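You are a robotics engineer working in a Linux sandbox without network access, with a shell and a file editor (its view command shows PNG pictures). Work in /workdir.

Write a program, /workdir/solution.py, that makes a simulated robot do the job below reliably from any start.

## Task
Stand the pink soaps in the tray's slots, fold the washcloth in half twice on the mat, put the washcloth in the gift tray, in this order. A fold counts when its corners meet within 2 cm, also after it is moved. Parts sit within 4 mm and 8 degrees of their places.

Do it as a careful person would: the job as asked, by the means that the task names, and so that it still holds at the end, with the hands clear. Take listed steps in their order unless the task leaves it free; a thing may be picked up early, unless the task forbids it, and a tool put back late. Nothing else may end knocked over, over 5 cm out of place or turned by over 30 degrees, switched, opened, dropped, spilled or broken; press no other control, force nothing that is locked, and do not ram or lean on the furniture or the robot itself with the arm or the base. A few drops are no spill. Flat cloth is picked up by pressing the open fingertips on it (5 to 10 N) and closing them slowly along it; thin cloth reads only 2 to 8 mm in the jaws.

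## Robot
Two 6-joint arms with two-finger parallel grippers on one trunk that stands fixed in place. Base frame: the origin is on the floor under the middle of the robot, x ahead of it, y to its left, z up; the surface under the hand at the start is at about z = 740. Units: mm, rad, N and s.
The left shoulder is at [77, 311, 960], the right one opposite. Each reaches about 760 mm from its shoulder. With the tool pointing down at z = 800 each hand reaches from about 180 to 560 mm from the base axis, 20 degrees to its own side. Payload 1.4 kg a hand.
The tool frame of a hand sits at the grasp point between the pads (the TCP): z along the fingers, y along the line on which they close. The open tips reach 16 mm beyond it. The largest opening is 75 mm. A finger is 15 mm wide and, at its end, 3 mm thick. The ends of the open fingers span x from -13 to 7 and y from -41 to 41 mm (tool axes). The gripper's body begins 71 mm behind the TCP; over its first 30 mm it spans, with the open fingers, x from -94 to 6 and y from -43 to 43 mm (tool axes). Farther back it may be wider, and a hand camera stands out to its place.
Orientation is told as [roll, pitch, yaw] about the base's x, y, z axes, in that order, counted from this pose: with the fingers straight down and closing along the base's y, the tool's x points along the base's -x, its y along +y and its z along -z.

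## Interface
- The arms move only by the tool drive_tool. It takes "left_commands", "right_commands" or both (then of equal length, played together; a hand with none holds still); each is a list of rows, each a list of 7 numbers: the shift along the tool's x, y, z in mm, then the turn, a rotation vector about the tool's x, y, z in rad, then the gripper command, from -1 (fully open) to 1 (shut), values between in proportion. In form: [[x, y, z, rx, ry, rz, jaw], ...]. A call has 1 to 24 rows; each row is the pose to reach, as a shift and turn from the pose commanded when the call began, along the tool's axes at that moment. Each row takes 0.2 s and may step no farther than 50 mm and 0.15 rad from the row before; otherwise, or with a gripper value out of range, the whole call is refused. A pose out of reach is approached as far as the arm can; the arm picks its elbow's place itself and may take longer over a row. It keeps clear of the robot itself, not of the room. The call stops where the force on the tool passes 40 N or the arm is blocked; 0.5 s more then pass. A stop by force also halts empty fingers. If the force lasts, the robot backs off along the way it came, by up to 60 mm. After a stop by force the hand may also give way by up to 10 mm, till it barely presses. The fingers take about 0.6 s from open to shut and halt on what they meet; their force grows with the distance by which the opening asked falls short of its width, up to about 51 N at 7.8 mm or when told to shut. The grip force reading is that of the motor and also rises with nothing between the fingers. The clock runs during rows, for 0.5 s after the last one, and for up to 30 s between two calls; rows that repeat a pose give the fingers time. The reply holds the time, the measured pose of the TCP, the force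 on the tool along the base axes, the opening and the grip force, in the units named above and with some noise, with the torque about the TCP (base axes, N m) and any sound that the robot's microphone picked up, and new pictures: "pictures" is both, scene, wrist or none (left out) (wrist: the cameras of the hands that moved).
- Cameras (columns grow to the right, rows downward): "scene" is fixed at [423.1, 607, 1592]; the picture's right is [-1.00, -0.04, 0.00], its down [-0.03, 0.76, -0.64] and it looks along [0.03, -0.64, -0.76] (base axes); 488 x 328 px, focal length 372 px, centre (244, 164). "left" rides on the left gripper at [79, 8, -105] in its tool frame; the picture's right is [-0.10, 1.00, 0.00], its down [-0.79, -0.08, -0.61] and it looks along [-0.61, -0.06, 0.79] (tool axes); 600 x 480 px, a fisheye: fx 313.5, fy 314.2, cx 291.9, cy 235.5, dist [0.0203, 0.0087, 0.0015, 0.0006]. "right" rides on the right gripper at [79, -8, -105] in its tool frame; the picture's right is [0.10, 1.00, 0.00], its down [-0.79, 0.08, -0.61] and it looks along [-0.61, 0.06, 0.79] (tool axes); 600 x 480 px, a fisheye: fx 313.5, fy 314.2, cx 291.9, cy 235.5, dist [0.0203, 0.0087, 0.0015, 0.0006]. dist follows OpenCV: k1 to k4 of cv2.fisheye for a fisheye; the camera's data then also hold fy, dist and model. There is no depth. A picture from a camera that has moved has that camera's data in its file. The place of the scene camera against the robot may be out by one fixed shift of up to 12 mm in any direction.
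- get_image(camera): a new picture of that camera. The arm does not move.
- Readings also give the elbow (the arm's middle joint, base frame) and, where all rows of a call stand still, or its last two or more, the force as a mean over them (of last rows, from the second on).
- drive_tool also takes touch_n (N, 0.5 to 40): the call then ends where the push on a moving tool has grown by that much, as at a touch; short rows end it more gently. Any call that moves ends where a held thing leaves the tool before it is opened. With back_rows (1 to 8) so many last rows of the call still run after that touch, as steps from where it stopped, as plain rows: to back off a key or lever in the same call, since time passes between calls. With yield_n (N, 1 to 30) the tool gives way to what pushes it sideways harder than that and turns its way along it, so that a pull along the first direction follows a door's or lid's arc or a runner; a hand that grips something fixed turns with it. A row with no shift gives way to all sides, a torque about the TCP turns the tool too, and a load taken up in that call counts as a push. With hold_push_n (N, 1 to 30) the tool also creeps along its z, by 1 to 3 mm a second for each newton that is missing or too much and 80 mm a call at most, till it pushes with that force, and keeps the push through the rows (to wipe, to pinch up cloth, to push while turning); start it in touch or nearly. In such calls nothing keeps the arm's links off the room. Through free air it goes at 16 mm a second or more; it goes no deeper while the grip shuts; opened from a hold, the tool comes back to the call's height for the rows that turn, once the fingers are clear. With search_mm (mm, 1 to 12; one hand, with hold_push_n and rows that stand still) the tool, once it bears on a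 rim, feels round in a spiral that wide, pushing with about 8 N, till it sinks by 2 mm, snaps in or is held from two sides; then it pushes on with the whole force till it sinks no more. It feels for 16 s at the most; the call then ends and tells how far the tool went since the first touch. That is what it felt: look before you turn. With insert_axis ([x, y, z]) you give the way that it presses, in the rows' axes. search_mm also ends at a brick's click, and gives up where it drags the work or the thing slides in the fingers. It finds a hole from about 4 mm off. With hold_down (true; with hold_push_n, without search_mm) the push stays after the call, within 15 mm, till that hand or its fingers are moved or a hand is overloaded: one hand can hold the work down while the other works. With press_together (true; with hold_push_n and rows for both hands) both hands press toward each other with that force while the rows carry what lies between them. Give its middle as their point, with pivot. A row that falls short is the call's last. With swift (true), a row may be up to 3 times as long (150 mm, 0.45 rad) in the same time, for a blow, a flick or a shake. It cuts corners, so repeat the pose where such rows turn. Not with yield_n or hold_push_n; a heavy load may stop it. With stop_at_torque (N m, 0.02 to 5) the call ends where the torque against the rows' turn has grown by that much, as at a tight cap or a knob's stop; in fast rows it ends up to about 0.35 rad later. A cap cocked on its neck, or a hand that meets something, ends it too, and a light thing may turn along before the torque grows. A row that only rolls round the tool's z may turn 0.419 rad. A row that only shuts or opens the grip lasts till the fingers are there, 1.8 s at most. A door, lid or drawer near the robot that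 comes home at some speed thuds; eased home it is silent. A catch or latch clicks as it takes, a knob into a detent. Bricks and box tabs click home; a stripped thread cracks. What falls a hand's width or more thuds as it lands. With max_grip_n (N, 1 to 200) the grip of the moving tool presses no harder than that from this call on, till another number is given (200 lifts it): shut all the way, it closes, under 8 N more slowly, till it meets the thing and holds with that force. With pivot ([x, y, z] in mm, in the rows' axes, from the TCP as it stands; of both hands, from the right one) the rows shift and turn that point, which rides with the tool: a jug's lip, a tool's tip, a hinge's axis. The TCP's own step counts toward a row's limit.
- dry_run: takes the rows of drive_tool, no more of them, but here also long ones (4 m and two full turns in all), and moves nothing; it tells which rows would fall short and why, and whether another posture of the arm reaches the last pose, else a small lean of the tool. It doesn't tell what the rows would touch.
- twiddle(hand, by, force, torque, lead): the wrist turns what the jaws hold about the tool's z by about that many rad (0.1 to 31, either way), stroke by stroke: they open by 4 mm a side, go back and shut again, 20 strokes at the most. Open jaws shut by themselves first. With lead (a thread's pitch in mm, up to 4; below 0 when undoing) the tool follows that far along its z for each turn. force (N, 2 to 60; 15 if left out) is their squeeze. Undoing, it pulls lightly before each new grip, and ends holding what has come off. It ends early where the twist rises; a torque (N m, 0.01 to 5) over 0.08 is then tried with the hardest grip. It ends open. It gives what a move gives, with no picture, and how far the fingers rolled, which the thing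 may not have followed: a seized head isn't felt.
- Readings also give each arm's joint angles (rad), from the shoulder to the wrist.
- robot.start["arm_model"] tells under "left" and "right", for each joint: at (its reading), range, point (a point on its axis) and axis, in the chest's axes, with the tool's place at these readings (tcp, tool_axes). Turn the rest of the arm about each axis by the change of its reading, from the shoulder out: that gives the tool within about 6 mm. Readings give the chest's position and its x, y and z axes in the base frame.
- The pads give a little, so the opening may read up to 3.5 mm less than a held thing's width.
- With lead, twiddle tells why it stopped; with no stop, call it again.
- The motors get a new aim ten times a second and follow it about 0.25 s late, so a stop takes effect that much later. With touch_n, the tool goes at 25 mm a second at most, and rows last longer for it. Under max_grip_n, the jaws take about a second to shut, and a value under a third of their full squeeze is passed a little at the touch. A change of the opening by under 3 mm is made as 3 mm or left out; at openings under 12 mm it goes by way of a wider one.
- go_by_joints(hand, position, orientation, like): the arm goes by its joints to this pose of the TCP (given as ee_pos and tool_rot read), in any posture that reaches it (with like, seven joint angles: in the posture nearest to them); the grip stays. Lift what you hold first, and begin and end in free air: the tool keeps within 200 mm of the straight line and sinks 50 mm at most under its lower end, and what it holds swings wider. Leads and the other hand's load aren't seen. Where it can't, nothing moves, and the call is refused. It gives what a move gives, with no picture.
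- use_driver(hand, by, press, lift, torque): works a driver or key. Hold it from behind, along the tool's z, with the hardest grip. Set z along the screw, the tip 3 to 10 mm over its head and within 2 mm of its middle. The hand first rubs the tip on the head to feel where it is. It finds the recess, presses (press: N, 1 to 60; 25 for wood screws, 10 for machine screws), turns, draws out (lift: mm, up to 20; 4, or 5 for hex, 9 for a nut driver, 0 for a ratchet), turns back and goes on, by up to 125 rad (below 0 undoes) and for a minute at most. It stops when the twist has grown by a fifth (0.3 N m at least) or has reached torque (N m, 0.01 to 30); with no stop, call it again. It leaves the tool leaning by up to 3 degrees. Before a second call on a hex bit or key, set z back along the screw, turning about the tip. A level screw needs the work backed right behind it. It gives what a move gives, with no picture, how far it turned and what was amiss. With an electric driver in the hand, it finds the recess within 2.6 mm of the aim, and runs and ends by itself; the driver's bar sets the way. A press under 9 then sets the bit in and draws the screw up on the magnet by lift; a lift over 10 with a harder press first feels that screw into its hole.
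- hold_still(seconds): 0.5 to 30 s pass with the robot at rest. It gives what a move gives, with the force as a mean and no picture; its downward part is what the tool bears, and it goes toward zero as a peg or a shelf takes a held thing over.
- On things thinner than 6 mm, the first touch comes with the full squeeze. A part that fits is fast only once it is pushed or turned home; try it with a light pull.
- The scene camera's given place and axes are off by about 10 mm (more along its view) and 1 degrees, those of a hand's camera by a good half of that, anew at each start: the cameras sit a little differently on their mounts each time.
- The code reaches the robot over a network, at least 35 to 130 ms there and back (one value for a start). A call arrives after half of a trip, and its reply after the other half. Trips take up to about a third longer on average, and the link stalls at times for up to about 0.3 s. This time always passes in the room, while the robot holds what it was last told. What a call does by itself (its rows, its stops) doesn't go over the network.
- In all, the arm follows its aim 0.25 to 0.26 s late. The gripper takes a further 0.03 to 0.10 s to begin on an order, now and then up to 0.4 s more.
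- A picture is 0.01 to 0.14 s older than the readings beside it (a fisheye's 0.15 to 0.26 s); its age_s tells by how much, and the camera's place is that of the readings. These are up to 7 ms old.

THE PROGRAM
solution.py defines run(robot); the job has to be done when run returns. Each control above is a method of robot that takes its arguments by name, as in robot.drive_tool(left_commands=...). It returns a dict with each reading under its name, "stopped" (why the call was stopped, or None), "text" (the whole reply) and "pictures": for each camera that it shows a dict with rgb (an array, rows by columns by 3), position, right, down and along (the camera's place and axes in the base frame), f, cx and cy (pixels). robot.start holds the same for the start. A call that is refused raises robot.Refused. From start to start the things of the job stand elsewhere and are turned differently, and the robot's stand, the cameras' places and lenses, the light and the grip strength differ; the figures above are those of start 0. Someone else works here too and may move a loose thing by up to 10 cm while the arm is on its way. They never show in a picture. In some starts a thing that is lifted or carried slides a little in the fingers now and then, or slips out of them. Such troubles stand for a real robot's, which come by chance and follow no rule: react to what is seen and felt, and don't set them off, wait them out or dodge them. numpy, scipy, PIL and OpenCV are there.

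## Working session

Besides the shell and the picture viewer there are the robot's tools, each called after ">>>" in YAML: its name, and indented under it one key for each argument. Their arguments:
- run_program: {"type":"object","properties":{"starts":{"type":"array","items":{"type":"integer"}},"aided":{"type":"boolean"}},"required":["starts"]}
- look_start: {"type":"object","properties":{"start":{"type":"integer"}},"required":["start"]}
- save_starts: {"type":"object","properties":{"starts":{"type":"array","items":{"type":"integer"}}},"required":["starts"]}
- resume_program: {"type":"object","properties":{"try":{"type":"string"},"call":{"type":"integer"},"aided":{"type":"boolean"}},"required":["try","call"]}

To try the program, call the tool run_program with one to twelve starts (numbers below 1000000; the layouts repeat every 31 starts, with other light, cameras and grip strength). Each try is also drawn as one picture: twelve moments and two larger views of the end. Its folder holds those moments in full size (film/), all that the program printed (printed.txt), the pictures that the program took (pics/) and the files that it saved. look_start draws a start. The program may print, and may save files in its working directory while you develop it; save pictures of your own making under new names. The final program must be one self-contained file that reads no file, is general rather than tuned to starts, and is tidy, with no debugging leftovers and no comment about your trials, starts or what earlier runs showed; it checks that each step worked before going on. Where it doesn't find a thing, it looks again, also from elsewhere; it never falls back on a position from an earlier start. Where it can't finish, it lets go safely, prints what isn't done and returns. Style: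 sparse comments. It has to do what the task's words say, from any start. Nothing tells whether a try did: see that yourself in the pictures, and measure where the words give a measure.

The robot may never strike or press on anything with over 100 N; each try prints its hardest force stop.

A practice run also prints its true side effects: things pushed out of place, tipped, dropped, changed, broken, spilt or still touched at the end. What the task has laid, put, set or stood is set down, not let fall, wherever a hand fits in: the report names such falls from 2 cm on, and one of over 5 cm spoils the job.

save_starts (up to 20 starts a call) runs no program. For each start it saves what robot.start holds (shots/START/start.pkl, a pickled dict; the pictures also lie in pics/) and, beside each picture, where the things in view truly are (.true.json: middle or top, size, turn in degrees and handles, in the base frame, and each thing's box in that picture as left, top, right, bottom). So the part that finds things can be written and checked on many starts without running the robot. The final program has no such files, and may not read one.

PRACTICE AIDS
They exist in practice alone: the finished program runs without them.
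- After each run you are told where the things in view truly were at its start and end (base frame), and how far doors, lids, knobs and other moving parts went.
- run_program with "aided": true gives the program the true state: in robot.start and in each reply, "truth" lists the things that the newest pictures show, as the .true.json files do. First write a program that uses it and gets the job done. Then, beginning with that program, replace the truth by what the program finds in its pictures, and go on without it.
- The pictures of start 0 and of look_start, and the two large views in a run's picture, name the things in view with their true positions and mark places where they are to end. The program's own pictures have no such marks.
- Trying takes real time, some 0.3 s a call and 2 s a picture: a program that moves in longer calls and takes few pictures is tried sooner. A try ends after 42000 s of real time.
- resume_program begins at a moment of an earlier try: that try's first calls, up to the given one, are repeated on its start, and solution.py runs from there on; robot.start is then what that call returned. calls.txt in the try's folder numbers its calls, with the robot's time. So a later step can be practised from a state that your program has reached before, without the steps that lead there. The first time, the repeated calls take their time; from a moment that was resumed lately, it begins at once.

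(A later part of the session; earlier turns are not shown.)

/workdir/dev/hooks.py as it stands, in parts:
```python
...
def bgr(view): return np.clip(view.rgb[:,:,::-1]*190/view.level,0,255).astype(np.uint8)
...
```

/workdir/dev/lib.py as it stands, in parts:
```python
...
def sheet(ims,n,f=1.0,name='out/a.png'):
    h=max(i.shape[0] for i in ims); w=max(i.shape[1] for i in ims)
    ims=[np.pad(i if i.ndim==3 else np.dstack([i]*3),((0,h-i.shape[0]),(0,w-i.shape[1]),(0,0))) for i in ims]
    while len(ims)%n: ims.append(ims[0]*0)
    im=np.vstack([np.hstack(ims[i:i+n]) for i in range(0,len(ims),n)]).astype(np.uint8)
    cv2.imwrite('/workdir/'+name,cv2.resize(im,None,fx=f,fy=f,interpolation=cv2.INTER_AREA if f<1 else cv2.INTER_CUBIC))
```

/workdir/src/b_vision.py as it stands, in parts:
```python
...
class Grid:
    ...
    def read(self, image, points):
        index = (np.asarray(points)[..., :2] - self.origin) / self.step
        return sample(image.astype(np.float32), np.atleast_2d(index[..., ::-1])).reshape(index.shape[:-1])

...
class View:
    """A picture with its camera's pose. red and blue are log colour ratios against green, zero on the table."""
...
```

```bash
cd /workdir; cat src/d_soaps.py; cat dev/hooks.py dev/build.py dev/lib.py dev/mock.py
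```

```text
# ---------------------------------------------------------------- planning the soaps' ways

HOVER = 60.0
SOAP_GRIP_N = 30
GRASP_KINDS = [(across, lean) for across in (0, 1) for lean in np.radians(np.arange(-50, 66, 5))]
STANDING_TWINS = rot_z(np.array([0, np.pi]))
LYING_TWINS = np.array([rot_y(a) @ twin for a in np.arange(4) * np.pi / 2 for twin in STANDING_TWINS])
NO_LOAD = np.zeros((0, 3))


def grasp_on_soap(across, lean):
    """The tool's pose in the soap's frame, with the fingers on its broad faces or across its width."""
    R = hand_turn(across * np.pi / 2, lean)
    return np.array([0, 0, 20.0]) - 9 * R[:, 2] * [1, 1, 0], R


def grasp_width(across):
    return 2 * SOAP_HALF[1 - across]


def slot_pose(tray, index):
    """Where a soap is when it stands in a slot."""
    return compose(tray, (np.array([SLOT_X, SLOT_YS[index], TRAY_FLOOR + SOAP_HALF[2]]), np.eye(3)))


def tray_box(tray):
    return Box(compose(tray, (UP * TRAY_HEIGHT / 2, np.eye(3))), [*TRAY_HALF, TRAY_HEIGHT / 2])


def grasp_costs(rig, arm, places, twins, grasp, width, things):
    """How awkward a grasp is at each twin of each place of a soap."""
    p, R = np.array([place[0] for place in places]), np.array([place[1] for place in places])
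    pose = compose((p[:, None], R[:, None] @ twins), grasp)
    low, high = (arm.joints(shifted(pose, z * UP)) for z in (0, HOVER))
    margin = np.minimum(joint_margin(low), joint_margin(high))
    costs, fine = np.full(margin.shape, np.inf), margin > 0.04
    if fine.any():
        centres, radii = arm.body(low[fine], width + 20, NO_LOAD)
        room = np.minimum(rig.room((centres + np.where(radii > 0, 0, 9)[:, None] * UP, radii), things),
                          rig.room(arm.body(high[fine], width + 20, NO_LOAD), things))
        cost = 0.6 * np.arccos(-grasp[1][2, 2]) ** 2 + 8 * np.maximum(0.3 - margin[fine], 0) + 0.4 * np.maximum(9 - room, 0)
        costs[fine] = np.where(room > 3, cost + width / 300, np.inf)
    return costs


def resting_places(mat, things):
    """Free, level places on the bench where a soap can be stood on its way."""
    places = []
    for x, y in itertools.product(np.arange(-130, 240, 35), np.arange(-400, 300, 35)):
        centre, edge = to_world(mat, [x, y, 0]), max(abs(x), abs(y)) - MAT_HALF
        if abs(edge) > 32 and all(thing.gap(at_height(centre, 750)) > 52 for thing in things):
            centre[2] = (MAT_Z if edge < 0 else TABLE_Z) + SOAP_HALF[2]
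            places += [(centre, rot_z(yaw)) for yaw in np.arange(6) * np.pi / 6]
    return places


class Ways:
    """The easiest ways into one slot, straight or by standing a soap down and taking it anew."""

    def __init__(self, rig, slot, things):
        self.rig, self.things = rig, things
        self.places = [slot] + resting_places(rig.mat, things)
        self.grasps = [(arm, grasp_on_soap(*kind), grasp_width(kind[0])) for arm in rig.arms for kind in GRASP_KINDS]
        costs = np.array([grasp_costs(rig, arm, self.places, STANDING_TWINS, *rest, things).min(1) for arm, *rest in self.grasps])
        self.from_place = np.r_[0.0, np.full(len(self.places) - 1, np.inf)]
        for _ in range(3):
            self.from_place[1:] = 2.0 + (costs[:, 1:] + (costs + self.from_place).min(1)[:, None]).min(0)
        self.from_grasp = (costs + self.from_place).min(1)

    def pick(self, soap, things):
        """The whole cost, the arm, the twin of the soap's pose, the grasp on that and its width."""
        twins = STANDING_TWINS if abs(soap[1][2, 1]) < 0.7 else LYING_TWINS
        costs = np.array([grasp_costs(self.rig, arm, [soap], twins, *rest, things)[0] for arm, *rest in self.grasps])
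        costs += self.from_grasp[:, None]
        index, twin = np.unravel_index(costs.argmin(), costs.shape)
        arm, grasp, width = self.grasps[index]
        return costs.min(), arm, (soap[0], soap[1] @ twins[twin]), grasp, width

    def place(self, arm, grasp, width):
        """Where to stand a soap that is held so, and whether that is the slot; None if nowhere."""
        costs = grasp_costs(self.rig, arm, self.places, STANDING_TWINS, grasp, width, self.things) + np.minimum(self.from_place, 50)[:, None]
        index, twin = np.unravel_index(costs.argmin(), costs.shape)
        centre, R = self.places[index]
        return ((centre, R @ STANDING_TWINS[twin]), index == 0) if np.isfinite(costs.min()) else None


# ---------------------------------------------------------------- the soaps

class Soaps:
    """Stands the soaps in the tray's slots."""

    def __init__(self, rig):
        self.rig = rig
        self.tray, self.filled, self.loose, self.heaps = None, [], [], []
        self.held = None

    def run(self):
        rig, surprises = self.rig, 0
        self.take_stock()
        while len(self.filled) < len(SLOT_YS):
            try:
                self.advance()
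                if len(self.filled) == len(SLOT_YS):
                    self.inspect_tray()
            except Surprise as surprise:
                note('SURPRISE', surprise)  #dev
                surprises += 1
                if surprises > 12:
                    raise Trouble("the soaps could not be put in their slots: %s" % surprise)
                self.take_stock()

    def things(self, without=None):
        soaps = [slot_pose(self.tray, i) for i in self.filled] + [soap for soap in self.loose if soap is not without]
        return [tray_box(self.tray)] + self.heaps + [Box(soap, SOAP_HALF) for soap in soaps]

    def inspect_tray(self):
        """Find the tray and which of its slots are filled; gives the views taken."""
        rig = self.rig
        rig.park(*rig.arms)
        views = [rig.scene_view()]
        first = find_tray(views)
        spots = ([first.pose[0]] if first else []) + [to_world(rig.mat, [x, -290, 0]) for x in (0, 150, -100)]
        for spot in spots:
            close = rig.look(rig.right, at_height(spot, 765), 300, 3)
            views += close
            fit = find_tray(close)
            keep_views('tray', views, fit and fit.pose)  #dev
            if fit:
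                snap_fit('tray', fit, 260, 1)  #dev
                self.tray = fit.pose
                self.filled = [i for i in range(len(SLOT_YS)) if self.slot_is_filled(close, i)]
                note('tray', show_pose(self.tray), fit.support, fit.in_sight, self.filled)  #dev
                rig.park(rig.right)
                return views
        raise Trouble("the tray was not found")

    def slot_is_filled(self, views, index):
        soap = slot_pose(self.tray, index)
        points = to_world(soap, np.array(list(itertools.product((-20, 0, 20), (-7, 7), (8, 22)))))[None]
        cover = hull(views, [soap_mask(view, norm(view.pose[0] - soap[0])) for view in views], points, 0.5).mean()
        return cover > 0.8

    def take_stock(self):
        rig = self.rig
        views = self.inspect_tray()
        wanted = len(SLOT_YS) - len(self.filled) - (self.held is not None)
        outlooks = [(rig.left, -60, 260), (rig.left, 90, 260), (rig.left, 0, 60), (rig.right, 120, -60), (rig.right, -80, -200), (rig.left, 0, 420)]
        for count, (arm, x, y) in enumerate(outlooks):
            rig.park(rig.other(arm))
            views += rig.look(arm, to_world(rig.mat, [x, y, 20]), 330, 2)
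            if count:
                self.loose = [soap for soap in find_soaps(views) if all(norm(soap[0] - slot_pose(self.tray, i)[0]) > 20 for i in self.filled)]
                if len(self.loose) >= wanted:
                    break
        keep_views('stock', views, self.tray, self.loose)  #dev
        self.heaps = [find_heap(views, [view.yellow() for view in views], 785),
                      find_heap(views, [cv2.morphologyEx(view.green(), cv2.MORPH_CLOSE, disc(12)) for view in views], 772)]

    def advance(self):
        """Bring one soap into a slot, or a step nearer to it."""
        rig = self.rig
        if not self.loose and self.held is None:
            raise Surprise("no more soaps were found")
        empty = [i for i in range(len(SLOT_YS)) if i not in self.filled]
        for slot in sorted(empty, key=lambda i: -norm(slot_pose(self.tray, i)[0] - arm_base(-1))):
            ways = Ways(rig, slot_pose(self.tray, slot), self.things())
            if self.held is not None:
                break
            picks = [ways.pick(soap, self.things(soap)) for soap in self.loose]
            best = int(np.argmin([pick[0] for pick in picks]))
            if np.isfinite(picks[best][0]):
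                note('PICK slot', slot, picks[best][0], picks[best][1].name, show_pose(picks[best][2]), picks[best][4], np.degrees(np.arccos(-picks[best][3][1][2, 2])))  #dev
                self.loose.pop(best)
                self.take(*picks[best][1:])
                ways.things = self.things()
                break
        else:
            raise Trouble("no soap can be brought to the slots that are still empty")
        arm, width, in_hand = self.held
        target = ways.place(arm, inverse(in_hand), width)
        if target is None:
            raise Trouble("there is nowhere to stand the soap that is held")
        note('PLACE', show_pose(target[0]), target[1])  #dev
        if target[1]:
            self.insert(target[0], slot)
        else:
            self.stand_down(target[0])

    def take(self, arm, soap, grasp, width):
        rig = self.rig
        rig.park(rig.other(arm))
        rig.swing({arm: arm.joints(shifted(compose(soap, grasp), HOVER * UP))}, {arm: width + 20})
        view = rig.view(arm)
        fit = fit_resting_soap([view], soap, 4, (14, 9, 6, 4, 3, 3))
        keep_views('hover', [view], soap)  #dev
        if fit is None or norm(fit.pose[0] - soap[0]) > 12:
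            raise Surprise("a soap is no longer where it was")
        note('hover', diff(fit.pose, soap), fit.support, fit.in_sight, fit.cover)  #dev
        soap = fit.pose
        pose = compose(soap, grasp)
        rig.settle({arm: shifted(pose, 32 * UP)}, 1.5)
        if not rig.follow({arm: [pose]}, 14) or arm.pose[0][2] > pose[0][2] + 9:
            self.withdraw(arm, pose)
            raise Surprise("the fingers met something on the way to a soap")
        rig.stay([arm], 6, {arm: [0] * 6}, max_grip_n=SOAP_GRIP_N)
        note('gripped', arm.width, diff(arm.pose, pose))  #dev
        if abs(arm.width - width + 1) > 4:
            rig.stay([arm], 3, {arm: min(arm.width + 20, FULL_OPENING)})
            self.withdraw(arm, pose)
            raise Surprise("the fingers missed a soap")
        self.held = arm, width, self.squared(compose(inverse(arm.pose), soap), grasp)
        arm.load = Box(self.held[2], SOAP_HALF).corners()
        view = rig.view(arm); keep_views('closed', [view], arm.pose, self.held[2]); self.measure_held(view)  #dev
        self.withdraw(arm, pose)
        self.check_grip()

    @staticmethod
    def squared(in_hand, grasp):
        """A soap's pose in the hand once the fingers have centred it and turned it to their faces."""
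        ideal = inverse(grasp)[1]
        return in_hand[0] * [1, 0, 1], rot_y(rotvec(in_hand[1] @ ideal.T)[1]) @ ideal

    def withdraw(self, arm, pose):
        self.rig.follow({arm: [shifted(pose, HOVER * UP)]}, 18, pushes={arm: np.zeros(3)})

    def check_grip(self):
        arm, width, _ = self.held
        if abs(arm.width - width + 1) > 4:
            self.held, arm.load = None, NO_LOAD
            self.rig.stay([arm], 3, {arm: FULL_OPENING})
            raise Surprise("a soap slipped out of the fingers")

    def measure_held(self, view):
        arm, width, in_hand = self.held
        fit = Fit([view], soap_model, compose(arm.pose, in_hand), [5, 1, 5, 0.01, 0.1, 0.01], (20, 12, 7, 4, 3, 3), arm.pose[1])
        snap_fit('held', fit, 130)  #dev
        note('held', diff(fit.pose, compose(arm.pose, in_hand)), fit.support, fit.in_sight, fit.spread[:3], np.degrees(fit.spread[3:]))  #dev
        self.held = arm, width, compose(inverse(arm.pose), fit.pose)

    def hover_over(self, target):
        """Carry the soap over a place and look at both."""
        arm, _, in_hand = self.held
        self.rig.swing({arm: arm.joints(shifted(compose(target, inverse(in_hand)), HOVER * UP))})
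        self.check_grip()
        view = self.rig.view(arm)
        keep_views('over', [view], arm.pose, in_hand, self.tray)  #dev
        self.measure_held(view)
        return view

    def let_go(self, pose):
        arm, width, _ = self.held
        self.rig.stay([arm], 4, {arm: width + 14}, {arm: np.zeros(3)})
        self.held, arm.load = None, NO_LOAD
        self.withdraw(arm, pose)

    def stand_down(self, target):
        rig, arm = self.rig, self.held[0]
        self.hover_over(target)
        pose = compose(target, inverse(self.held[2]))
        rig.follow({arm: [shifted(pose, 10 * UP)]}, 18)
        rig.follow({arm: [pose]}, 6, pushes={arm: -2.5 * UP})
        soap = compose(arm.pose, self.held[2])
        note('stood', diff(soap, target))  #dev
        self.let_go(pose)
        self.loose.append((at_height(soap[0], target[0][2]), rot_z(heading(soap[1][:, 0]))))

    def insert(self, target, slot):
        rig, arm = self.rig, self.held[0]
        view = self.hover_over(target)
        fit = Fit([view], tray_model, self.tray, [4, 4, 1.5, 0.005, 0.005, 0.02], (10, 6, 4, 3, 3))
        snap_fit('slot', fit, False, 1)  #dev
        note('slot', diff(fit.pose, self.tray), fit.support, fit.in_sight, fit.spread[:3], np.degrees(fit.spread[3:]))  #dev
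        if fit.support < max(30, 0.25 * fit.in_sight):
            raise Surprise("the tray is no longer where it was")
        target = compose(fit.pose, compose(inverse(self.tray), target))
        pose = compose(target, inverse(self.held[2]))
        depth = TRAY_HEIGHT - TRAY_FLOOR
        rig.settle({arm: shifted(pose, (depth + 4) * UP)}, 0.7, 4)
        rig.follow({arm: [shifted(pose, (depth - 12) * UP)]}, 6)
        note('entering', diff(compose(arm.pose, self.held[2]), target), arm.force)  #dev
        if arm.pose[0][2] > pose[0][2] + depth - 5:
            r = rig.call("drive_tool", **{arm.name + "_commands": [[0, 0, 0, 0, 0, 0, 1]] * 3}, hold_push_n=8, search_mm=5, insert_axis=list(-arm.pose[1][2]))
            note(r['text'][-400:])  #dev
            arm.restart()
        rig.follow({arm: [pose]}, 6, pushes={arm: -2.5 * UP})
        note('seated', diff(compose(arm.pose, self.held[2]), target), arm.force)  #dev
        self.let_go(pose)
        self.filled.append(slot)


import pickle, os, time
np.set_printoptions(precision=2,suppress=True,linewidth=220)
_T={'t':0.0,'n':0,'k':0}
def note(*a):
    s=' '.join(f'{x:.2f}' if isinstance(x,(float,np.floating)) else str(x) for x in a)
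    if '/runs/' in os.getcwd():
        with open('log.txt','a') as f: f.write(f"[{_T['n']} {_T['t']:.0f}s] {s}\n")
    else: print(s)
def keep(name,obj):
    if '/runs/' in os.getcwd():
        _T['k']+=1
        with open(f"k{_T['k']:03d}_{name}.pkl",'wb') as f: pickle.dump(obj,f)
def bgr(view): return np.clip(view.rgb[:,:,::-1]*190/view.level,0,255).astype(np.uint8)
def show_fit(fit,k=2,crop=False):
    out=[]
    for v in dict.fromkeys(m[0] for m in fit.marks):
        im=cv2.resize(bgr(v),None,fx=k,fy=k,interpolation=cv2.INTER_CUBIC)
        for m in fit.marks:
            if m[0] is not v: continue
            for a,b,f in zip(*m[1:]):
                if np.abs(a).max()>2000: continue
                cv2.circle(im,tuple(np.int32((a*k+(k-1)/2)*8)),7,(0,255,0) if f else (255,80,0),-1,cv2.LINE_AA,3)
                if f: cv2.circle(im,tuple(np.int32((b*k+(k-1)/2)*8)),5,(0,0,255),-1,cv2.LINE_AA,3)
        if crop:
            P=np.vstack([m[1] for m in fit.marks if m[0] is v]); c=np.int32((P.min(0)+P.max(0))/2*k); r=int(crop*k)
            c=np.clip(c,0,im.shape[1::-1]); im=np.pad(im,((r,r),(r,r),(0,0)))[c[1]:c[1]+2*r,c[0]:c[0]+2*r]
        out.append(im)
    return out
def snap(name,im):
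    if '/runs/' in os.getcwd():
        _T['k']+=1; cv2.imwrite(f"d{_T['k']:03d}_{name}.jpg",im,[cv2.IMWRITE_JPEG_QUALITY,88])
def calibrated(robot):
    rig=Rig(robot); key='/workdir/ck/cal_%s.pkl'%('_'.join('%.1f'%v for v in rig.scene_pose[0]))
    if os.path.exists(key):
        d=pickle.load(open(key,'rb'))
        for a in rig.arms: a.__dict__.update(d[a.name])
        rig.scene_pose,rig.scene_white,mat=d['scene']; rig.mat=mat
        for a in rig.arms:
            if robot.start[a.name+'_gripper_force']>15: a.jaw=0
        if robot.start['time_s']<1: rig.stay(rig.arms,2,{a:75 for a in rig.arms}); rig.park(*rig.arms)
    else:
        Survey(rig).run(); mat=rig.mat
        d={a.name:{k:getattr(a,k) for k in ('errors','white','hidden','tips','mounts')} for a in rig.arms}; d['scene']=(rig.scene_pose,rig.scene_white,mat)
        pickle.dump(d,open(key,'wb'))
    return rig,mat
def truth(name,key=None):
    return [t for t in (_T.get('truth') or []) if t['name']==name and (key is None or key in t)]
def shot(rig,tag,cams=('scene','left','right')):
    ims=[]
    for c in cams[::-1]:
        im=rig.picture(c)['rgb'][:,:,::-1]
        if c=='scene': im=cv2.resize(im[40:,90:400],None,fx=480/288,fy=480/288,interpolation=cv2.INTER_CUBIC)[:480]
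        else: im=im[:400,60:540]; im=np.pad(im,((0,80),(0,0),(0,0)))
        ims.append(np.clip(im*(200/np.percentile(im,90)),0,255).astype(np.uint8))
    im=np.ascontiguousarray(np.hstack(ims[::-1])); cv2.putText(im,tag,(5,20),0,0.7,(0,0,255),2); snap(tag,im)
    t=truth('washcloth')
    note(tag,*[(a.name[0],np.round(a.pose[0]).astype(int).tolist(),round(a.width,1),np.round(a.force).astype(int).tolist()) for a in rig.arms],*([np.int32(t[0]['own_corners']).tolist(),t[0].get('lies_open'),t[0].get('top_z')] if t else []))
def snap_fit(tag,fit,crop=False,k=2):
    if _T.get('fits'):
        ims=show_fit(fit,k,crop); h=max(i.shape[0] for i in ims); im=np.hstack([np.pad(i,((0,h-i.shape[0]),(0,0),(0,0))) for i in ims])
        cv2.putText(im,'%s %d/%d'%(tag,fit.support,fit.in_sight),(5,20),0,0.6,(0,0,255),2); snap(tag,im); _T.setdefault('ims',[]).append(im)
def keep_views(tag,views,*more): keep(tag,([v.source for v in views],*more))
def show_pose(p): return np.r_[p[0],np.degrees(heading(p[1][:,0]))]
def diff(a,b): return np.r_[to_local(b,a[0]),np.degrees(rotvec(b[1].T@a[1]))]
import sys,glob,re
mode=sys.argv[1] if len(sys.argv)>1 else 'dev'
parts=[open(f).read() for f in sorted(glob.glob('/workdir/src/*.py'))]
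src=''.join(parts)
if mode=='final':
    src='\n'.join(l for l in src.split('\n') if not l.rstrip().endswith('#dev')).rstrip()+'\n'
else:
    src+='\n'+open('/workdir/dev/hooks.py').read()
    if mode!='dev': src+='\n'+open(mode).read()
compile(src,'solution.py','exec'); open('/workdir/solution.py','w').write(src)
import glob,pickle,json,time,os,sys
for _f in sorted(glob.glob('/workdir/src/*.py')): exec(compile(open(_f).read(),_f,'exec'))
exec(compile(open('/workdir/dev/hooks.py').read(),'hooks','exec'))
np.set_printoptions(precision=2,suppress=True,linewidth=220)
def things(s):
    o={}
    for c in ['scene','right','left']:
        for t in json.load(open(f'/workdir/shots/{s%31}/pics/000_{c}.true.json'))['things']: o[(t['name'],tuple(t.get('centre',t.get('top'))))]=t
    return list(o.values())
def sheet(ims,n,f=1.0,name='out/a.png'):
    h=max(i.shape[0] for i in ims); w=max(i.shape[1] for i in ims)
    ims=[np.pad(i if i.ndim==3 else np.dstack([i]*3),((0,h-i.shape[0]),(0,w-i.shape[1]),(0,0))) for i in ims]
    while len(ims)%n: ims.append(ims[0]*0)
    im=np.vstack([np.hstack(ims[i:i+n]) for i in range(0,len(ims),n)]).astype(np.uint8)
    cv2.imwrite('/workdir/'+name,cv2.resize(im,None,fx=f,fy=f,interpolation=cv2.INTER_AREA if f<1 else cv2.INTER_CUBIC))
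# python3 dev/mock.py exp/x.py [start]: runs an experiment against a kinematic dummy (pictures = those of the start) to catch crashes
exec(open('/workdir/dev/lib.py').read())
S=int(sys.argv[2]) if len(sys.argv)>2 else 0
st=pickle.load(open(f'/workdir/shots/{S}/start.pkl','rb'))
class Rb:
    start=st; rows=0
    def get_image(s,camera): return {'stopped':None,'text':'','pictures':st['pictures'],'truth':things(S)}
    def hold_still(s,**k): return {'stopped':None,'text':''}
    def drive_tool(s,**k):
        for n,v in k.items():
            if not n.endswith('commands'): continue
            v=np.array(v); d=np.diff(np.vstack([np.zeros(7),v]),axis=0); assert norm(d[:,:3]).max()<50 and norm(d[:,3:6]).max()<0.15 and len(v)<=24,(d)
        Rb.rows+=len(v)+2.5
        return {'stopped':None,'text':'','left_gripper_force':50,'right_gripper_force':50}
_p=Rig.play
def play(s,paths,*a,**k):
    r=_p(s,paths,*a,**k)
    for arm in paths: arm.q=arm.goal; arm.width=max(arm.jaw,5)
    return r
Rig.play=play
exec(open(sys.argv[1]).read())
if '-v' not in sys.argv: note=lambda *a:None
t=time.time(); run(Rb()); print('ok',time.time()-t,'sim s',Rb.rows*0.2)
```

```bash
cd /workdir; cat exp/cl.py; cat exp/e4.py; cat dev/st.py; cat exp/e19.py
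```

```text
def tip_pose(point,yaw,lean):
    R=hand_turn(yaw,lean); tip=np.array([0.,0,16]); low=min((R@[x,0,16])[2] for x in (-8,7))
    p=np.array(point,float)-R@tip; p[2]=point[2]-low
    return p,R
def best_pose(rig,arm,point,closing,others={}):
    best=None
    for flip in (0,np.pi):
        for lean in np.radians(np.arange(-20,56,5)):
            yaw=wrap(closing-np.pi/2+flip); pose=tip_pose(point,yaw,lean); q=arm.joints(pose); m=joint_margin(q)
            if m<0.05: continue
            g=rig.gap({**others,arm:q})
            c=abs(lean)+3*max(0,0.35-m)+max(0,40-g)/20+0.15*abs(q[5])+2*max(0,0.9-q[2])
            if best is None or c<best[0]: best=(c,yaw,lean,m,g)
    note(arm.name,'pose',np.round(point),best and np.array([best[0],np.degrees(best[1]),np.degrees(best[2]),best[3],best[4]]))
    return best[1],best[2]
def pinch(rig,arms,opening=50,force=7,tag=None,rows=8):
    poses={a:tip_pose(*v) for a,v in arms.items()}
    rig.swing({a:a.joints(shifted(p,[0,0,70])) for a,p in poses.items()},850,{a:opening for a in poses})
    near={a:shifted(p,[0,0,14]) for a,p in poses.items()}
    rig.follow({a:[p] for a,p in near.items()}); rig.settle(near,2,1)
    rig.follow({a:[shifted(p,[0,0,2])] for a,p in poses.items()})
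    rig.nudge({a:[[0,0,-force/0.45*k/3] for k in (1,2,3,3)] for a in poses})
    if tag: shot(rig,tag+'_pressed')
    r=rig.nudge({a:np.zeros((rows+2,3)) for a in poses},{a:list(np.linspace(opening,14,rows+1)[1:])+[0,0] for a in poses}); note('grip',[(r[a.name+'_width'],r[a.name+'_gripper_force']) for a in poses])
    if tag: shot(rig,tag+'_closed')
    rig.nudge({a:[[0,0,force/0.45*k/2] for k in (1,2)] for a in poses})
    rig.follow({a:[shifted(p,[0,0,25])] for a,p in poses.items()})
    r=rig.nudge({a:[[0,0,0]] for a in poses}); note('grip',[(r[a.name+'_width'],r[a.name+'_gripper_force']) for a in poses])
def corners(rig,mat):
    rig.picture('scene'); t=truth('washcloth')[0]
    off=at_height(mat[0]-min(([x,y,0] for x,y in [(a,b) for a in (388,438,488) for b in (-90,-40,10)]+[(423,-338),(387,-303)]),key=lambda p:norm(p-at_height(mat[0],0))),0)
    return np.array(t['own_corners'])+off,np.array(t['centre'])+off
def rolled(point,yaw,lean,out,roll):
    R=rot(np.cross(UP,out)*roll)@hand_turn(yaw,lean); low=min((R@[x,0,16])[2] for x in (-8,7))
    p=np.array(point,float)-R@[0,0,16]; p[2]=point[2]-low
    return p,R
def sweep(rig,a,anchor,out,opening,yaw,lean,force=7,rows=3,roll=0.0,tag=None,drag=0):
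    p=rolled(anchor+out*opening/2+UP*opening/2*np.sin(roll),yaw,lean,out,roll)
    rig.swing({a:a.joints(shifted(p,[0,0,70]))},850,{a:opening})
    rig.follow({a:[shifted(p,[0,0,20])]}); rig.settle({a:shifted(p,[0,0,20])},2,1)
    rig.follow({a:[shifted(p,[0,0,2])]})
    rig.nudge({a:[[0,0,-force/0.45*k/2] for k in (1,2)]})
    if tag: shot(rig,tag+'_pressed')
    w=np.r_[np.linspace(opening,14,rows+1)[1:],0,0]; sh=-(out+UP*np.sin(roll))*((opening-np.maximum(w,8))/2+drag*np.minimum(np.arange(1,len(w)+1)/2,1))[:,None]
    r=rig.nudge({a:sh},{a:list(w)})
    if r['stopped']: r=rig.nudge({a:np.zeros((2,3))},{a:[0,0]})
    note('grip',a.width,r[a.name+'_gripper_force'])
    if tag: shot(rig,tag+'_closed')
    rig.nudge({a:[[0,0,force/0.45]]})
def rel(rig,mat,s,d,ref=2):
    C=corners(rig,mat)[0]; D=C-C[ref]
    far=max(norm((a-b)[:2]) for a in C for b in C)
    return np.int32(np.round(np.c_[D@-s,D@-d,C[:,2]-MAT_Z])).tolist(),'max %.0f'%far
def look_from(rig,arm,target,yaw,lean,dist):
    R=hand_turn(yaw,lean); aim=R@unit([-0.45,0,0.89]); pose=(target-aim*dist-R@arm.eye()[0],R)
    q=arm.joints(pose)
    if joint_margin(q)<0.02: note('no view',yaw,lean); return False
    rig.swing({arm:q},850,{arm:75}); return True
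def adjust(rig,mat,a,P,yaw,lean,move,top,s,d,opening=32,force=3,lift=12,tag='adj'):
    p=tip_pose(at_height(P,top),yaw,lean)
    rig.swing({a:a.joints(shifted(p,[0,0,60]))},850,{a:opening})
    rig.follow({a:[shifted(p,[0,0,14])]}); rig.settle({a:shifted(p,[0,0,14])},2,1)
    rig.follow({a:[shifted(p,[0,0,-force/0.45])]}); note('pressed',a.pose[0]-p[0],rel(rig,mat,s,d))
    r=rig.nudge({a:np.zeros((4,3))},{a:[opening/2+5,10,0,0]})
    if r['stopped']: r=rig.nudge({a:np.zeros((2,3))},{a:[0,0]})
    note('closed',a.width,r[a.name+'_gripper_force'],a.pose[0]-p[0],rel(rig,mat,s,d))
    p0=at_height(a.pose[0],p[0][2]),p[1]
    rig.follow({a:[shifted(p0,[0,0,lift]),shifted(p0,move+[0,0,lift]),shifted(p0,move+[0,0,2])]},10); note('moved',a.width,a.pose[0]-p0[0],rel(rig,mat,s,d)); shot(rig,tag+'moved',(a.name,))
    rig.set_jaws({a:opening+5},1)
    rig.follow({a:[shifted(p0,move+[0,0,60])]}); note('done',rel(rig,mat,s,d)); shot(rig,tag+'done',(a.name,))
def carry(rig,mat,a,s,d,E,length,g=48,short=15,side=0,lean=0.3,roll=0.14):
    yaw=heading(-d)
    sweep(rig,a,E-g*s,s,62,yaw,lean,roll=roll,force=8,drag=0)
    r=length/2-g-4
    pts=[(length/2-4-r*np.cos(t),r*np.sin(t)) for t in np.radians([25,55,90,125,150])]+[(length-g-short,24)]
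    rig.follow({a:[rolled(E-u*s-d*side*u/length+[0,0,z],yaw,lean+0.1*u/250,s,roll) for u,z in pts]},20); note('carried',rel(rig,mat,s,d))
    rig.set_jaws({a:40},1)
    rig.follow({a:[shifted(a.pose,[0,0,90]-20*s)]}); shot(rig,'up',(a.name,)); note('folded',rel(rig,mat,s,d))
def capture(rig,mat,a,target,tag,dist=190):
    out=[]; yaw=heading(target-arm_base(a.side))
    for lean in np.arange(-0.2,0.7,0.1):
        R=hand_turn(yaw,lean); base=target-R@unit([-0.28,0,0.96])*dist-R@a.eye()[0]
        poses=[(base+rot_z(yaw)@[x,y,0],R) for x,y in ((0,0),(0,50),(35,0),(0,-50),(-45,0))]
        if min(a.margin(p) for p in poses)>0.05: break
    for p in poses:
        rig.swing({a:a.joints(p)},800,{a:75}); pic=rig.picture(a.name)
        pose=a.camera_pose(given_pose(pic),a.q,a.way[0]); out.append((pic,pose,a.white,rig.hidden_by_fingers(a,pic,pose)))
    keep('views_'+tag,(out,corners(rig,mat)[0],target))
def transfer(rig,mat,a,E,out,goal,turn,g=58,opening=75,roll=0.2,force=10,lean=0.1,lean2=0.3,side=1):
    yaw=heading(side*np.cross(UP,out)); s=-out; d=np.cross(UP,s)
    sweep(rig,a,E-g*out,out,opening,yaw,lean,roll=roll,force=force); note('gripped',rel(rig,mat,s,d))
    P=E-(g-8)*out; out2=rot_z(turn)@out; Q=goal+out2*(70-(g-8))
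    rig.follow({a:[rolled(P+[0,0,50]-out*10,yaw,lean,out,roll),rolled(P+[0,0,150]-out*30,yaw,lean,out,roll)]},20); note(a.width,rel(rig,mat,s,d))
    rig.follow({a:[rolled(Q+[0,0,140]-out2*75,yaw+turn,lean2,out2,roll)]},20)
    rig.follow({a:[rolled(Q+[0,0,z]-out2*u,yaw+turn,lean2,out2,roll) for u,z in ((65,100),(35,60),(0,25),(0,8))]},15)
    s=-out2; d=np.cross(UP,s); note(a.width,rel(rig,mat,s,d))
    rig.set_jaws({a:50},2); note('open',rel(rig,mat,s,d))
    rig.follow({a:[shifted(a.pose,[0,0,100])]}); shot(rig,'done',(a.name,)); note('done',rel(rig,mat,s,d))
    return s,d
def fold1(rig,mat,dl,dr,shift=38,lift=150,lay=((-5,115),(25,90),(75,50),(100,12))):
    L,R=rig.arms
    C,_=corners(rig,mat); s=unit(at_height(C[0]-C[1],0)); d=np.cross(UP,s)
    P={L:at_height(C[0]+dl*d-15*s,MAT_Z),R:at_height(C[1]+dr*d+20*s,MAT_Z)}
    yaw={a:heading(-a.side*s) for a in P}
    pinch(rig,{a:(P[a],yaw[a],0.15) for a in P},opening=45,rows=2)
    def go(pts,step=22):
        rig.follow({a:[tip_pose(P[a]+u*d+v*s+[0,0,z],yaw[a],0.25) for u,v,z in pts] for a in rig.arms},step)
    go([(0,0,90),(0,0,lift),(-15,shift,lift)]); go([(u,shift,z) for u,z in lay])
    rig.set_jaws({a:45 for a in rig.arms},1)
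    rig.follow({a:[shifted(a.pose,[0,0,100])] for a in rig.arms})
    C,_=corners(rig,mat); s=unit(at_height(C[3]-C[2],0)); d=np.cross(UP,s); note('half',rel(rig,mat,s,d))
    return s,d
def carry2(rig,mat,a,s,d,E,length,g=48,short=15,lean=0.3,roll=0.14,zend=10,opening=62,wide=60):
    yaw=heading(-d)
    sweep(rig,a,E-g*s,s,opening,yaw,lean,roll=roll,force=8,drag=0); note('gripped',(E-a.pose[0]-a.pose[1]@[0,0,16])@s,rel(rig,mat,s,d))
    r=length/2-g-4; P=lambda u,z: rolled(E-u*s+[0,0,z],yaw,lean+0.1*u/250,s,roll); u=length-g-short
    pts=[(length/2-4-r*np.cos(t),r*np.sin(t)) for t in np.radians([25,55,90,125,150])]+[(u,28),(u,zend)]
    rig.follow({a:[P(*p) for p in pts]},20); note('carried',(E-a.pose[0]-a.pose[1]@[0,0,16])@s,a.pose[0][2],rel(rig,mat,s,d)); shot(rig,'carried',(a.name,))
    w=np.linspace(8,wide,5)[1:]; rig.nudge({a:-(s+UP*np.sin(roll)*-1)*((w-8)/2)[:,None]},{a:list(w)}); note('open',rel(rig,mat,s,d)); shot(rig,'open',(a.name,))
    rig.follow({a:[shifted(a.pose,[0,0,30]-5*s),shifted(a.pose,[0,0,90]-20*s)]}); shot(rig,'up',(a.name,)); note('folded',rel(rig,mat,s,d))
def tug(rig,mat,a,P,yaw,lean,move,top,s,d,opening=34,forces=(5,7,9),lift=14,tag='tug',drop=6):
    p=tip_pose(at_height(P,top),yaw,lean)
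    rig.swing({a:a.joints(shifted(p,[0,0,60]))},850,{a:opening})
    for force in forces:
        a.jaw=opening
        rig.follow({a:[shifted(p,[0,0,14])]}); rig.settle({a:shifted(p,[0,0,14])},2,1)
        rig.follow({a:[shifted(p,[0,0,-force/0.45])]}); note('pressed',force,a.pose[0]-p[0],a.force)
        r=rig.nudge({a:np.zeros((4,3))},{a:[opening/2+5,10,0,0]})
        if r['stopped']: r=rig.nudge({a:np.zeros((2,3))},{a:[0,0]})
        note('closed',a.width,r[a.name+'_gripper_force'],a.pose[0]-p[0],rel(rig,mat,s,d))
        p0=at_height(a.pose[0],p[0][2]),p[1]
        rig.follow({a:[shifted(p0,[0,0,lift])]}); note('lifted',a.width)
        if a.width>2: break
    rig.follow({a:[shifted(p0,move+[0,0,lift]),shifted(p0,move+[0,0,drop])]},10); note('moved',a.width,a.pose[0]-p0[0],rel(rig,mat,s,d)); shot(rig,tag+'moved',(a.name,))
    rig.set_jaws({a:opening+5},1)
    rig.follow({a:[shifted(p0,move+[0,0,60])]}); note('done',rel(rig,mat,s,d)); shot(rig,tag+'done',(a.name,))
def carry3(rig,mat,a,s,d,E,length,u,g=48,lean=0.3,roll=0.14,zend=26,opening=62,drag=8):
    yaw=heading(-d)
    sweep(rig,a,E-g*s,s,opening,yaw,lean,roll=roll,force=8,drag=drag); note('gripped',(E-a.pose[0]-a.pose[1]@[0,0,16])@s,(a.pose[0]+a.pose[1]@[0,0,16]-E)@d,rel(rig,mat,s,d))
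    r=length/2-g-4; P=lambda u,z: rolled(E-u*s+[0,0,z],yaw,lean+0.1*u/250,s,roll)
    pts=[(length/2-4-r*np.cos(t),r*np.sin(t)) for t in np.radians([25,55,90,125,150])]+[(u,zend)]
    rig.follow({a:[P(*p) for p in pts]},20); note('carried',(E-a.pose[0]-a.pose[1]@[0,0,16])@s,(a.pose[0]+a.pose[1]@[0,0,16]-E)@d,rel(rig,mat,s,d))
    rig.set_jaws({a:40},1)
    rig.follow({a:[shifted(a.pose,[0,0,90]-20*s)]}); shot(rig,'up',(a.name,)); note('folded',rel(rig,mat,s,d))
def square(rig,mat,a,s,d,across=55,g=58,opening=75,roll=0.2,force=10,lean=0.1,lift=30):
    C,_=corners(rig,mat); lead=max((C-C[2])@-s); E=at_height(C[2]+across*d-(lead-10)*s,MAT_Z); out=-s; yaw=heading(np.cross(UP,out))
    sweep(rig,a,E-g*out,out,opening,yaw,lean,roll=roll,force=force); note('sq gripped',rel(rig,mat,s,d)); P=E-(g-8)*out
    rig.follow({a:[rolled(P+[0,0,z],yaw,lean,out,roll) for z in (lift,8)]},15)
    rig.set_jaws({a:50},2); rig.follow({a:[shifted(a.pose,[0,0,100])]}); shot(rig,'squared',(a.name,)); note('squared',rel(rig,mat,s,d))
def into_tray(rig,mat,a,s,d):
    C,_=corners(rig,mat); off=C[2]-truth('washcloth')[0]['own_corners'][2]; lead=max((C-C[2])@-s)
    return transfer(rig,mat,a,at_height(C[2]+55*d-(lead-10)*s,MAT_Z),-s,at_height(off+[500,-289,0],745),wrap(np.radians(-12-90)-heading(-s)))
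exec(open('/workdir/exp/cl.py').read())
def run(robot):
    rig,mat=calibrated(robot); L,R=rig.arms
    def go(x,z,w,lean,y=-30,step=20,yaw=1.2):
        rig.follow({a:[tip_pose([x,y+a.side*w/2,z],-a.side*yaw,lean)] for a in rig.arms},step); shot(rig,f'x{x}z{z}w{w}',('scene','right'))
    go(570,990,205,0.65,yaw=0.9)
    go(550,930,205,0.6,yaw=0.9)
    go(470,860,205,0.5,yaw=1.0)
    go(380,780,205,0.4)
    go(360,748,205,0.3,yaw=0.9)
    rig.set_jaws({a:40 for a in rig.arms},2); shot(rig,'open',('scene','right'))
    rig.follow({a:[shifted(a.pose,[-10,a.side*20,90])] for a in rig.arms}); shot(rig,'up',('scene','right'))
    rig.park(L,R); shot(rig,'end',('scene','right'))
exec(open('/workdir/dev/lib.py').read())
def texture(view):
    g=np.log(view.grey+2); h=cv2.GaussianBlur(g,(0,0),0.7)-cv2.GaussianBlur(g,(0,0),2.5)
    return (h/np.sqrt(cv2.GaussianBlur(h*h,(0,0),2.0)+0.004**2)).astype(np.float32)
def relief(views,grid,heights,window=2.2):
    layers=[np.dstack([texture(v)*v.open,v.open,v.yellow()*v.open]) for v in views]
    costs=[]
    for z in heights:
        pts=grid.points(z); S=np.array([v.look_up(l,pts) for v,l in zip(views,layers)])
        t,o,y=S[...,0],S[...,1],S[...,2]
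        blur=lambda x: cv2.GaussianBlur(x,(0,0),window/grid.step)
        n=o.sum(0); energy=(t*t).sum(0)
        ncc=blur(t.sum(0)**2-energy)/(blur(energy*np.maximum(n-1,0))+0.3)
        frac=y.sum(0)/np.maximum(n,1)
        costs.append(ncc-1.0*(1-frac))
    costs=np.array(costs); best=costs.argmax(0)
    return heights[best],costs.max(0),costs
if __name__=='__main__':
    ims=[]
    for f in sys.argv[1:]:
        out,C,target=pickle.load(open(glob.glob(f)[0],'rb'))
        views=[View(*o) for o in out]; grid=Grid(target,np.array([75,75]),0.6); t0=time.time()
        H,Q,_=relief(views,grid,np.arange(743,790,1.0)); print(time.time()-t0)
        im=cv2.applyColorMap(np.uint8(np.clip((H-742)*6,0,255)),cv2.COLORMAP_TURBO); im[Q<0.2]=0
        k=2; im=cv2.resize(im,None,fx=k,fy=k,interpolation=cv2.INTER_NEAREST)
        for i,c in enumerate(C):
            p=np.int32((c[:2]-grid.origin)/grid.step*k)[::-1]; cv2.circle(im,tuple(map(int,p)),4,(255,255,255),1); cv2.putText(im,str(i),tuple(map(int,p+6)),0,0.5,(255,255,255))
        v=views[0]; o=cv2.resize(v.look_up(bgr(v),grid.points(target[2]+5)),None,fx=k,fy=k)
        ims.append(np.vstack([im,o]))
    sheet(ims,len(ims),0.75)
def run(robot):
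    rig,mat=calibrated(robot); _T['fits']=True
    Soaps(rig).run()
```

```bash
cd /workdir; ls runs/032_start0 | tr '\n' ' '; echo; grep -v settle runs/032_start0/log.txt | cut -c1-200 | head -70
```

```text
calls.txt d002_tray.jpg d003_soap.jpg d004_soap.jpg d005_soap.jpg d006_soap.jpg d007_soap.jpg d008_soap.jpg d009_soap.jpg d010_soap.jpg d011_soap.jpg d012_soap.jpg d013_soap.jpg d014_soap.jpg d015_soap.jpg d016_soap.jpg d017_soap.jpg d018_soap.jpg d019_soap.jpg d020_soap.jpg d021_soap.jpg d022_soap.jpg d023_soap.jpg d024_soap.jpg d025_soap.jpg d026_soap.jpg d027_soap.jpg d028_soap.jpg d029_soap.jpg d030_soap.jpg d031_soap.jpg d032_soap.jpg d033_soap.jpg d034_soap.jpg d036_soap.jpg d039_held.jpg d041_held.jpg d042_slot.jpg d043_soap.jpg d046_held.jpg d048_held.jpg d049_soap.jpg d052_held.jpg d054_held.jpg d055_slot.jpg d056_soap.jpg d059_held.jpg d061_held.jpg d062_soap.jpg d065_held.jpg d067_held.jpg d068_slot.jpg d069_soap.jpg d072_held.jpg d074_held.jpg d075_soap.jpg d078_held.jpg d080_held.jpg d081_slot.jpg d083_tray.jpg d085_tray.jpg d086_soap.jpg d087_soap.jpg d088_soap.jpg d089_soap.jpg d090_soap.jpg d091_soap.jpg d092_soap.jpg d093_soap.jpg d094_soap.jpg d095_soap.jpg d096_soap.jpg d098_soap.jpg d101_held.jpg d103_held.jpg d104_slot.jpg d105_soap.jpg d108_held.jpg d110_held.jpg d111_slot.jpg d112_soap.jpg d115_held.jpg d117_held.jpg d118_slot.jpg film film.png k001_tray.pkl k035_stock.pkl k037_hover.pkl k038_closed.pkl k040_over.pkl k044_hover.pkl k045_closed.pkl k047_over.pkl k050_hover.pkl k051_closed.pkl k053_over.pkl k057_hover.pkl k058_closed.pkl k060_over.pkl k063_hover.pkl k064_closed.pkl k066_over.pkl k070_hover.pkl k071_closed.pkl k073_over.pkl k076_hover.pkl k077_closed.pkl k079_over.pkl k082_tray.pkl k084_tray.pkl k097_stock.pkl k099_hover.pkl k100_closed.pkl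 k102_over.pkl k106_hover.pkl k107_closed.pkl k109_over.pkl k113_hover.pkl k114_closed.pkl k116_over.pkl log.txt pics printed.txt solution.py 
[12 13s] tray [ 530.03 -297.41  741.66  -12.49] 955 1046 []
[21 29s]   soap [518.15 153.03 766.25] 162.58 True 479 1188 0.95
[21 29s]   soap [534.18 206.72 765.96] -4.49 True 475 1165 0.93
[21 29s]   soap [365.9  191.35 767.25] 145.24 True 451 1020 0.84
[25 38s]   soap [518.6  153.1  766.55] 162.24 True 664 1547 0.96
[25 38s]   soap [534.18 206.59 766.04] -4.87 True 656 1561 0.94
[25 38s]   soap [366.64 191.34 767.42] 145.47 True 551 1215 0.85
[30 51s]   soap [518.64 153.11 767.49] -18.11 True 823 1824 0.96
[30 51s]   soap [341.53 285.25 768.66] 67.32 True 720 1413 0.80
[30 51s]   soap [533.98 206.52 766.74] -4.86 True 701 1781 0.94
[30 51s]   soap [366.52 191.24 767.75] 144.75 True 678 1414 0.86
[30 51s] PICK slot 3 0.90 right [341.53 285.25 768.66  67.32] 24.00 45.00
[32 60s] hover [ 0.63 -0.22 -1.06 -0.43 -0.17 -1.67] 146 198 1.00
[35 66s] gripped 23.50 [-1.58  0.5  -0.32  0.04 -0.1   0.  ]
[36 66s] held [-0.29  0.49  0.64  0.14 -3.58 -0.03] 70 96 [0.27 0.57 0.3 ] [0.67 0.36 0.53]
[37 68s] PLACE [ 637.87 -244.72  774.48  -12.49] True
[39 72s] held [ 0.34 -0.25 -2.54  0.14  6.72  0.05] 66 91 [0.61 0.25 0.35] [0.32 0.59 0.53]
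[39 72s] slot [-2.15  0.21 -0.5  -0.04 -0.18 -0.06] 254 284 [0.2  0.16 0.24] [0.09 0.12 0.13]
[42 78s] entering [ 2.26  0.52 16.    0.11 -0.63 -0.18] [ 0.2 -0.3  0.3]
[43 79s] seated [ 1.13 -0.1  -1.69  0.11 -0.42 -0.47] [1.6 0.  3.2]
[45 83s] PICK slot 2 2.69 left [518.64 153.11 767.49 -18.11] 24.00 20.00
[48 90s] hover [ 1.58  0.23 -2.01 -0.46  0.16 -0.78] 154 198 1.00
[51 96s] gripped 23.50 [ 1.25 -0.45 -1.38  0.07 -0.12 -0.12]
[52 96s] held [ 0.71  0.26 -0.66  0.14  2.8  -0.09] 70 99 [0.34 0.27 0.62] [0.75 1.66 0.53]
[53 98s] PLACE [ 354.4  -160.44  769.    -90.  ] False
[55 102s] held [-0.85 -0.76  2.23 -0.29  1.41  0.06] 75 96 [0.25 0.39 0.59] [1.51 0.35 0.51]
[57 104s] stood [-1.64 -3.29  1.32 -0.41  0.68 -0.34]
[59 108s] PICK slot 2 0.39 right [ 351.1  -158.8   769.     89.66] 24.00 25.00
[62 117s] hover [-2.7  -0.54 -3.55 -0.54  0.1   1.87] 80 198 1.00
[65 123s] gripped 23.50 [-0.51  0.7   1.53 -0.06 -0.08  0.11]
[66 123s] held [ 3.49  0.7  -0.3  -0.18 -2.4  -0.12] 36 100 [0.38 1.27 1.04] [3.04 0.54 0.55]
[67 125s] PLACE [ 627.07 -293.53  774.11  -12.49] True
[69 129s] held [ 2.91 -0.47 -0.    0.08  5.4   0.01] 43 90 [0.65 0.28 0.78] [0.43 1.55 0.52]
[69 129s] slot [-1.63 -0.83 -0.01 -0.13 -0.22  0.03] 198 298 [0.2  0.18 0.23] [0.12 0.15 0.14]
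[73 137s] entering [ 1.42 -0.07 14.81  0.22 -0.35 -0.24] [-0.6 -0.3  1.7]
[74 138s] seated [ 1.73  0.25 -2.43  0.3  -0.33 -0.39] [-2.5  0.8  1.7]
[76 142s] PICK slot 1 2.69 left [533.98 206.52 766.74  -4.86] 24.00 20.00
[79 149s] hover [-0.04  0.45 -6.19  0.09 -0.08 -2.25] 137 198 1.00
[82 154s] gripped 23.50 [ 1.22 -1.09  1.22  0.    0.21 -0.01]
[83 154s] held [ 2.03  0.52  3.58  0.03  4.2  -0.16] 64 88 [0.39 0.26 0.57] [0.42 1.42 0.52]
[84 156s] PLACE [ 354.4  -160.44  769.    -90.  ] False
[86 160s] held [-0.   -1.63  0.49  0.08  7.22  0.27] 51 80 [0.25 0.57 0.56] [1.04 0.43 0.52]
[88 163s] stood [-4.55 -1.53  1.64 -0.64  0.89  0.03]
[90 166s] PICK slot 1 0.39 right [ 352.87 -155.89  769.     90.02] 24.00 25.00
[93 176s] hover [-0.69 -1.34 -3.77 -0.57  0.09  1.05] 97 198 0.99
[96 182s] gripped 23.50 [ 0.16  1.12  1.16 -0.09 -0.23  0.09]
[97 182s] held [ 0.73  0.6   0.26 -0.24 -4.74 -0.1 ] 43 106 [0.31 0.75 0.76] [2.35 0.5  0.55]
[98 184s] PLACE [ 616.26 -342.35  773.75  -12.49] True
[100 188s] held [ 1.19  0.1   1.34  0.02  3.82 -0.04] 59 98 [0.38 0.24 0.58] [0.35 1.48 0.51]
[100 188s] slot [-0.23  0.6  -0.13 -0.16 -0.21 -0.59] 140 302 [0.29 0.2  0.24] [0.14 0.17 0.16]
[105 198s] entering [ 1.01  0.75 15.06  0.25 -0.27 -0.02] [ 0.4 -0.2  1. ]
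[106 199s] seated [-0.1   0.88 -2.09 -0.14 -0.04 -0.1 ] [ 1.4 -0.9  4.5]
[108 202s] PICK slot 0 2.69 left [366.52 191.24 767.75 -35.25] 24.00 20.00
[111 209s] hover [-0.67 -1.38 -3.48 -0.79  0.12 -0.85] 136 198 1.00
[114 215s] gripped 23.50 [ 2.08 -0.61  1.73  0.1   0.4  -0.15]
[115 215s] held [ 2.11  0.32  0.69 -0.02  6.02  0.02] 57 86 [0.38 0.37 0.63] [0.95 1.14 0.53]
[116 217s] PLACE [ 354.4  -160.44  769.    -90.  ] False
[118 220s] held [ 0.78 -0.92  0.98  0.22  2.36  0.14] 57 85 [0.25 0.53 0.55] [1.13 0.43 0.52]
[120 223s] stood [-4.69 -2.46  1.93 -0.57  0.8  -0.02]
[122 226s] PICK slot 0 0.39 right [ 351.94 -155.74  769.     89.97] 24.00 25.00
[125 236s] hover [-0.32 -0.75 -3.49 -0.5  -0.    0.9 ] 94 198 1.00
[130 245s] gripped 23.50 [0.1  0.04 0.97 0.09 0.29 0.07]
[131 245s] held [ 0.44  0.87  0.66 -0.04 -2.67 -0.16] 41 104 [0.32 0.82 0.86] [2.48 0.5  0.55]
[132 247s] PLACE [ 605.45 -391.16  773.38  -12.49] True
[134 251s] held [ 1.52 -0.52  0.4   0.3   1.88  0.01] 53 99 [0.44 0.25 0.66] [0.42 1.73 0.51]
[134 251s] slot [-1.36 -0.36 -0.53 -0.07  0.02 -0.2 ] 93 295 [0.4  0.22 0.36] [0.16 0.22 0.19]
[139 260s] entering [ 1.62  0.83 15.23  0.19 -0.29 -0.02] [0.8 0.1 1.3]
[140 261s] seated [ 1.2   0.33 -1.61 -0.06 -0.14 -0.18] [-1.5  0.4  3.5]
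[150 278s] tray [ 528.16 -296.48  741.63  167.31] 369 1062 []
[151 280s] SURPRISE no more soaps were found
```

```bash
cd /workdir; cat > dev/t20.py <<'E'
exec(open('/workdir/dev/lib.py').read())
ims=[]
for f in sorted(glob.glob('runs/032_start0/k0*_over.pkl'))[:3]+sorted(glob.glob('runs/032_start0/k0*_hover.pkl'))[:3]:
    d=pickle.load(open(f,'rb')); v=View(*d[0][0]); ims.append(bgr(v))
sheet(ims,3,1.0)
E
python3 dev/t20.py
```

```text
(no output)
```

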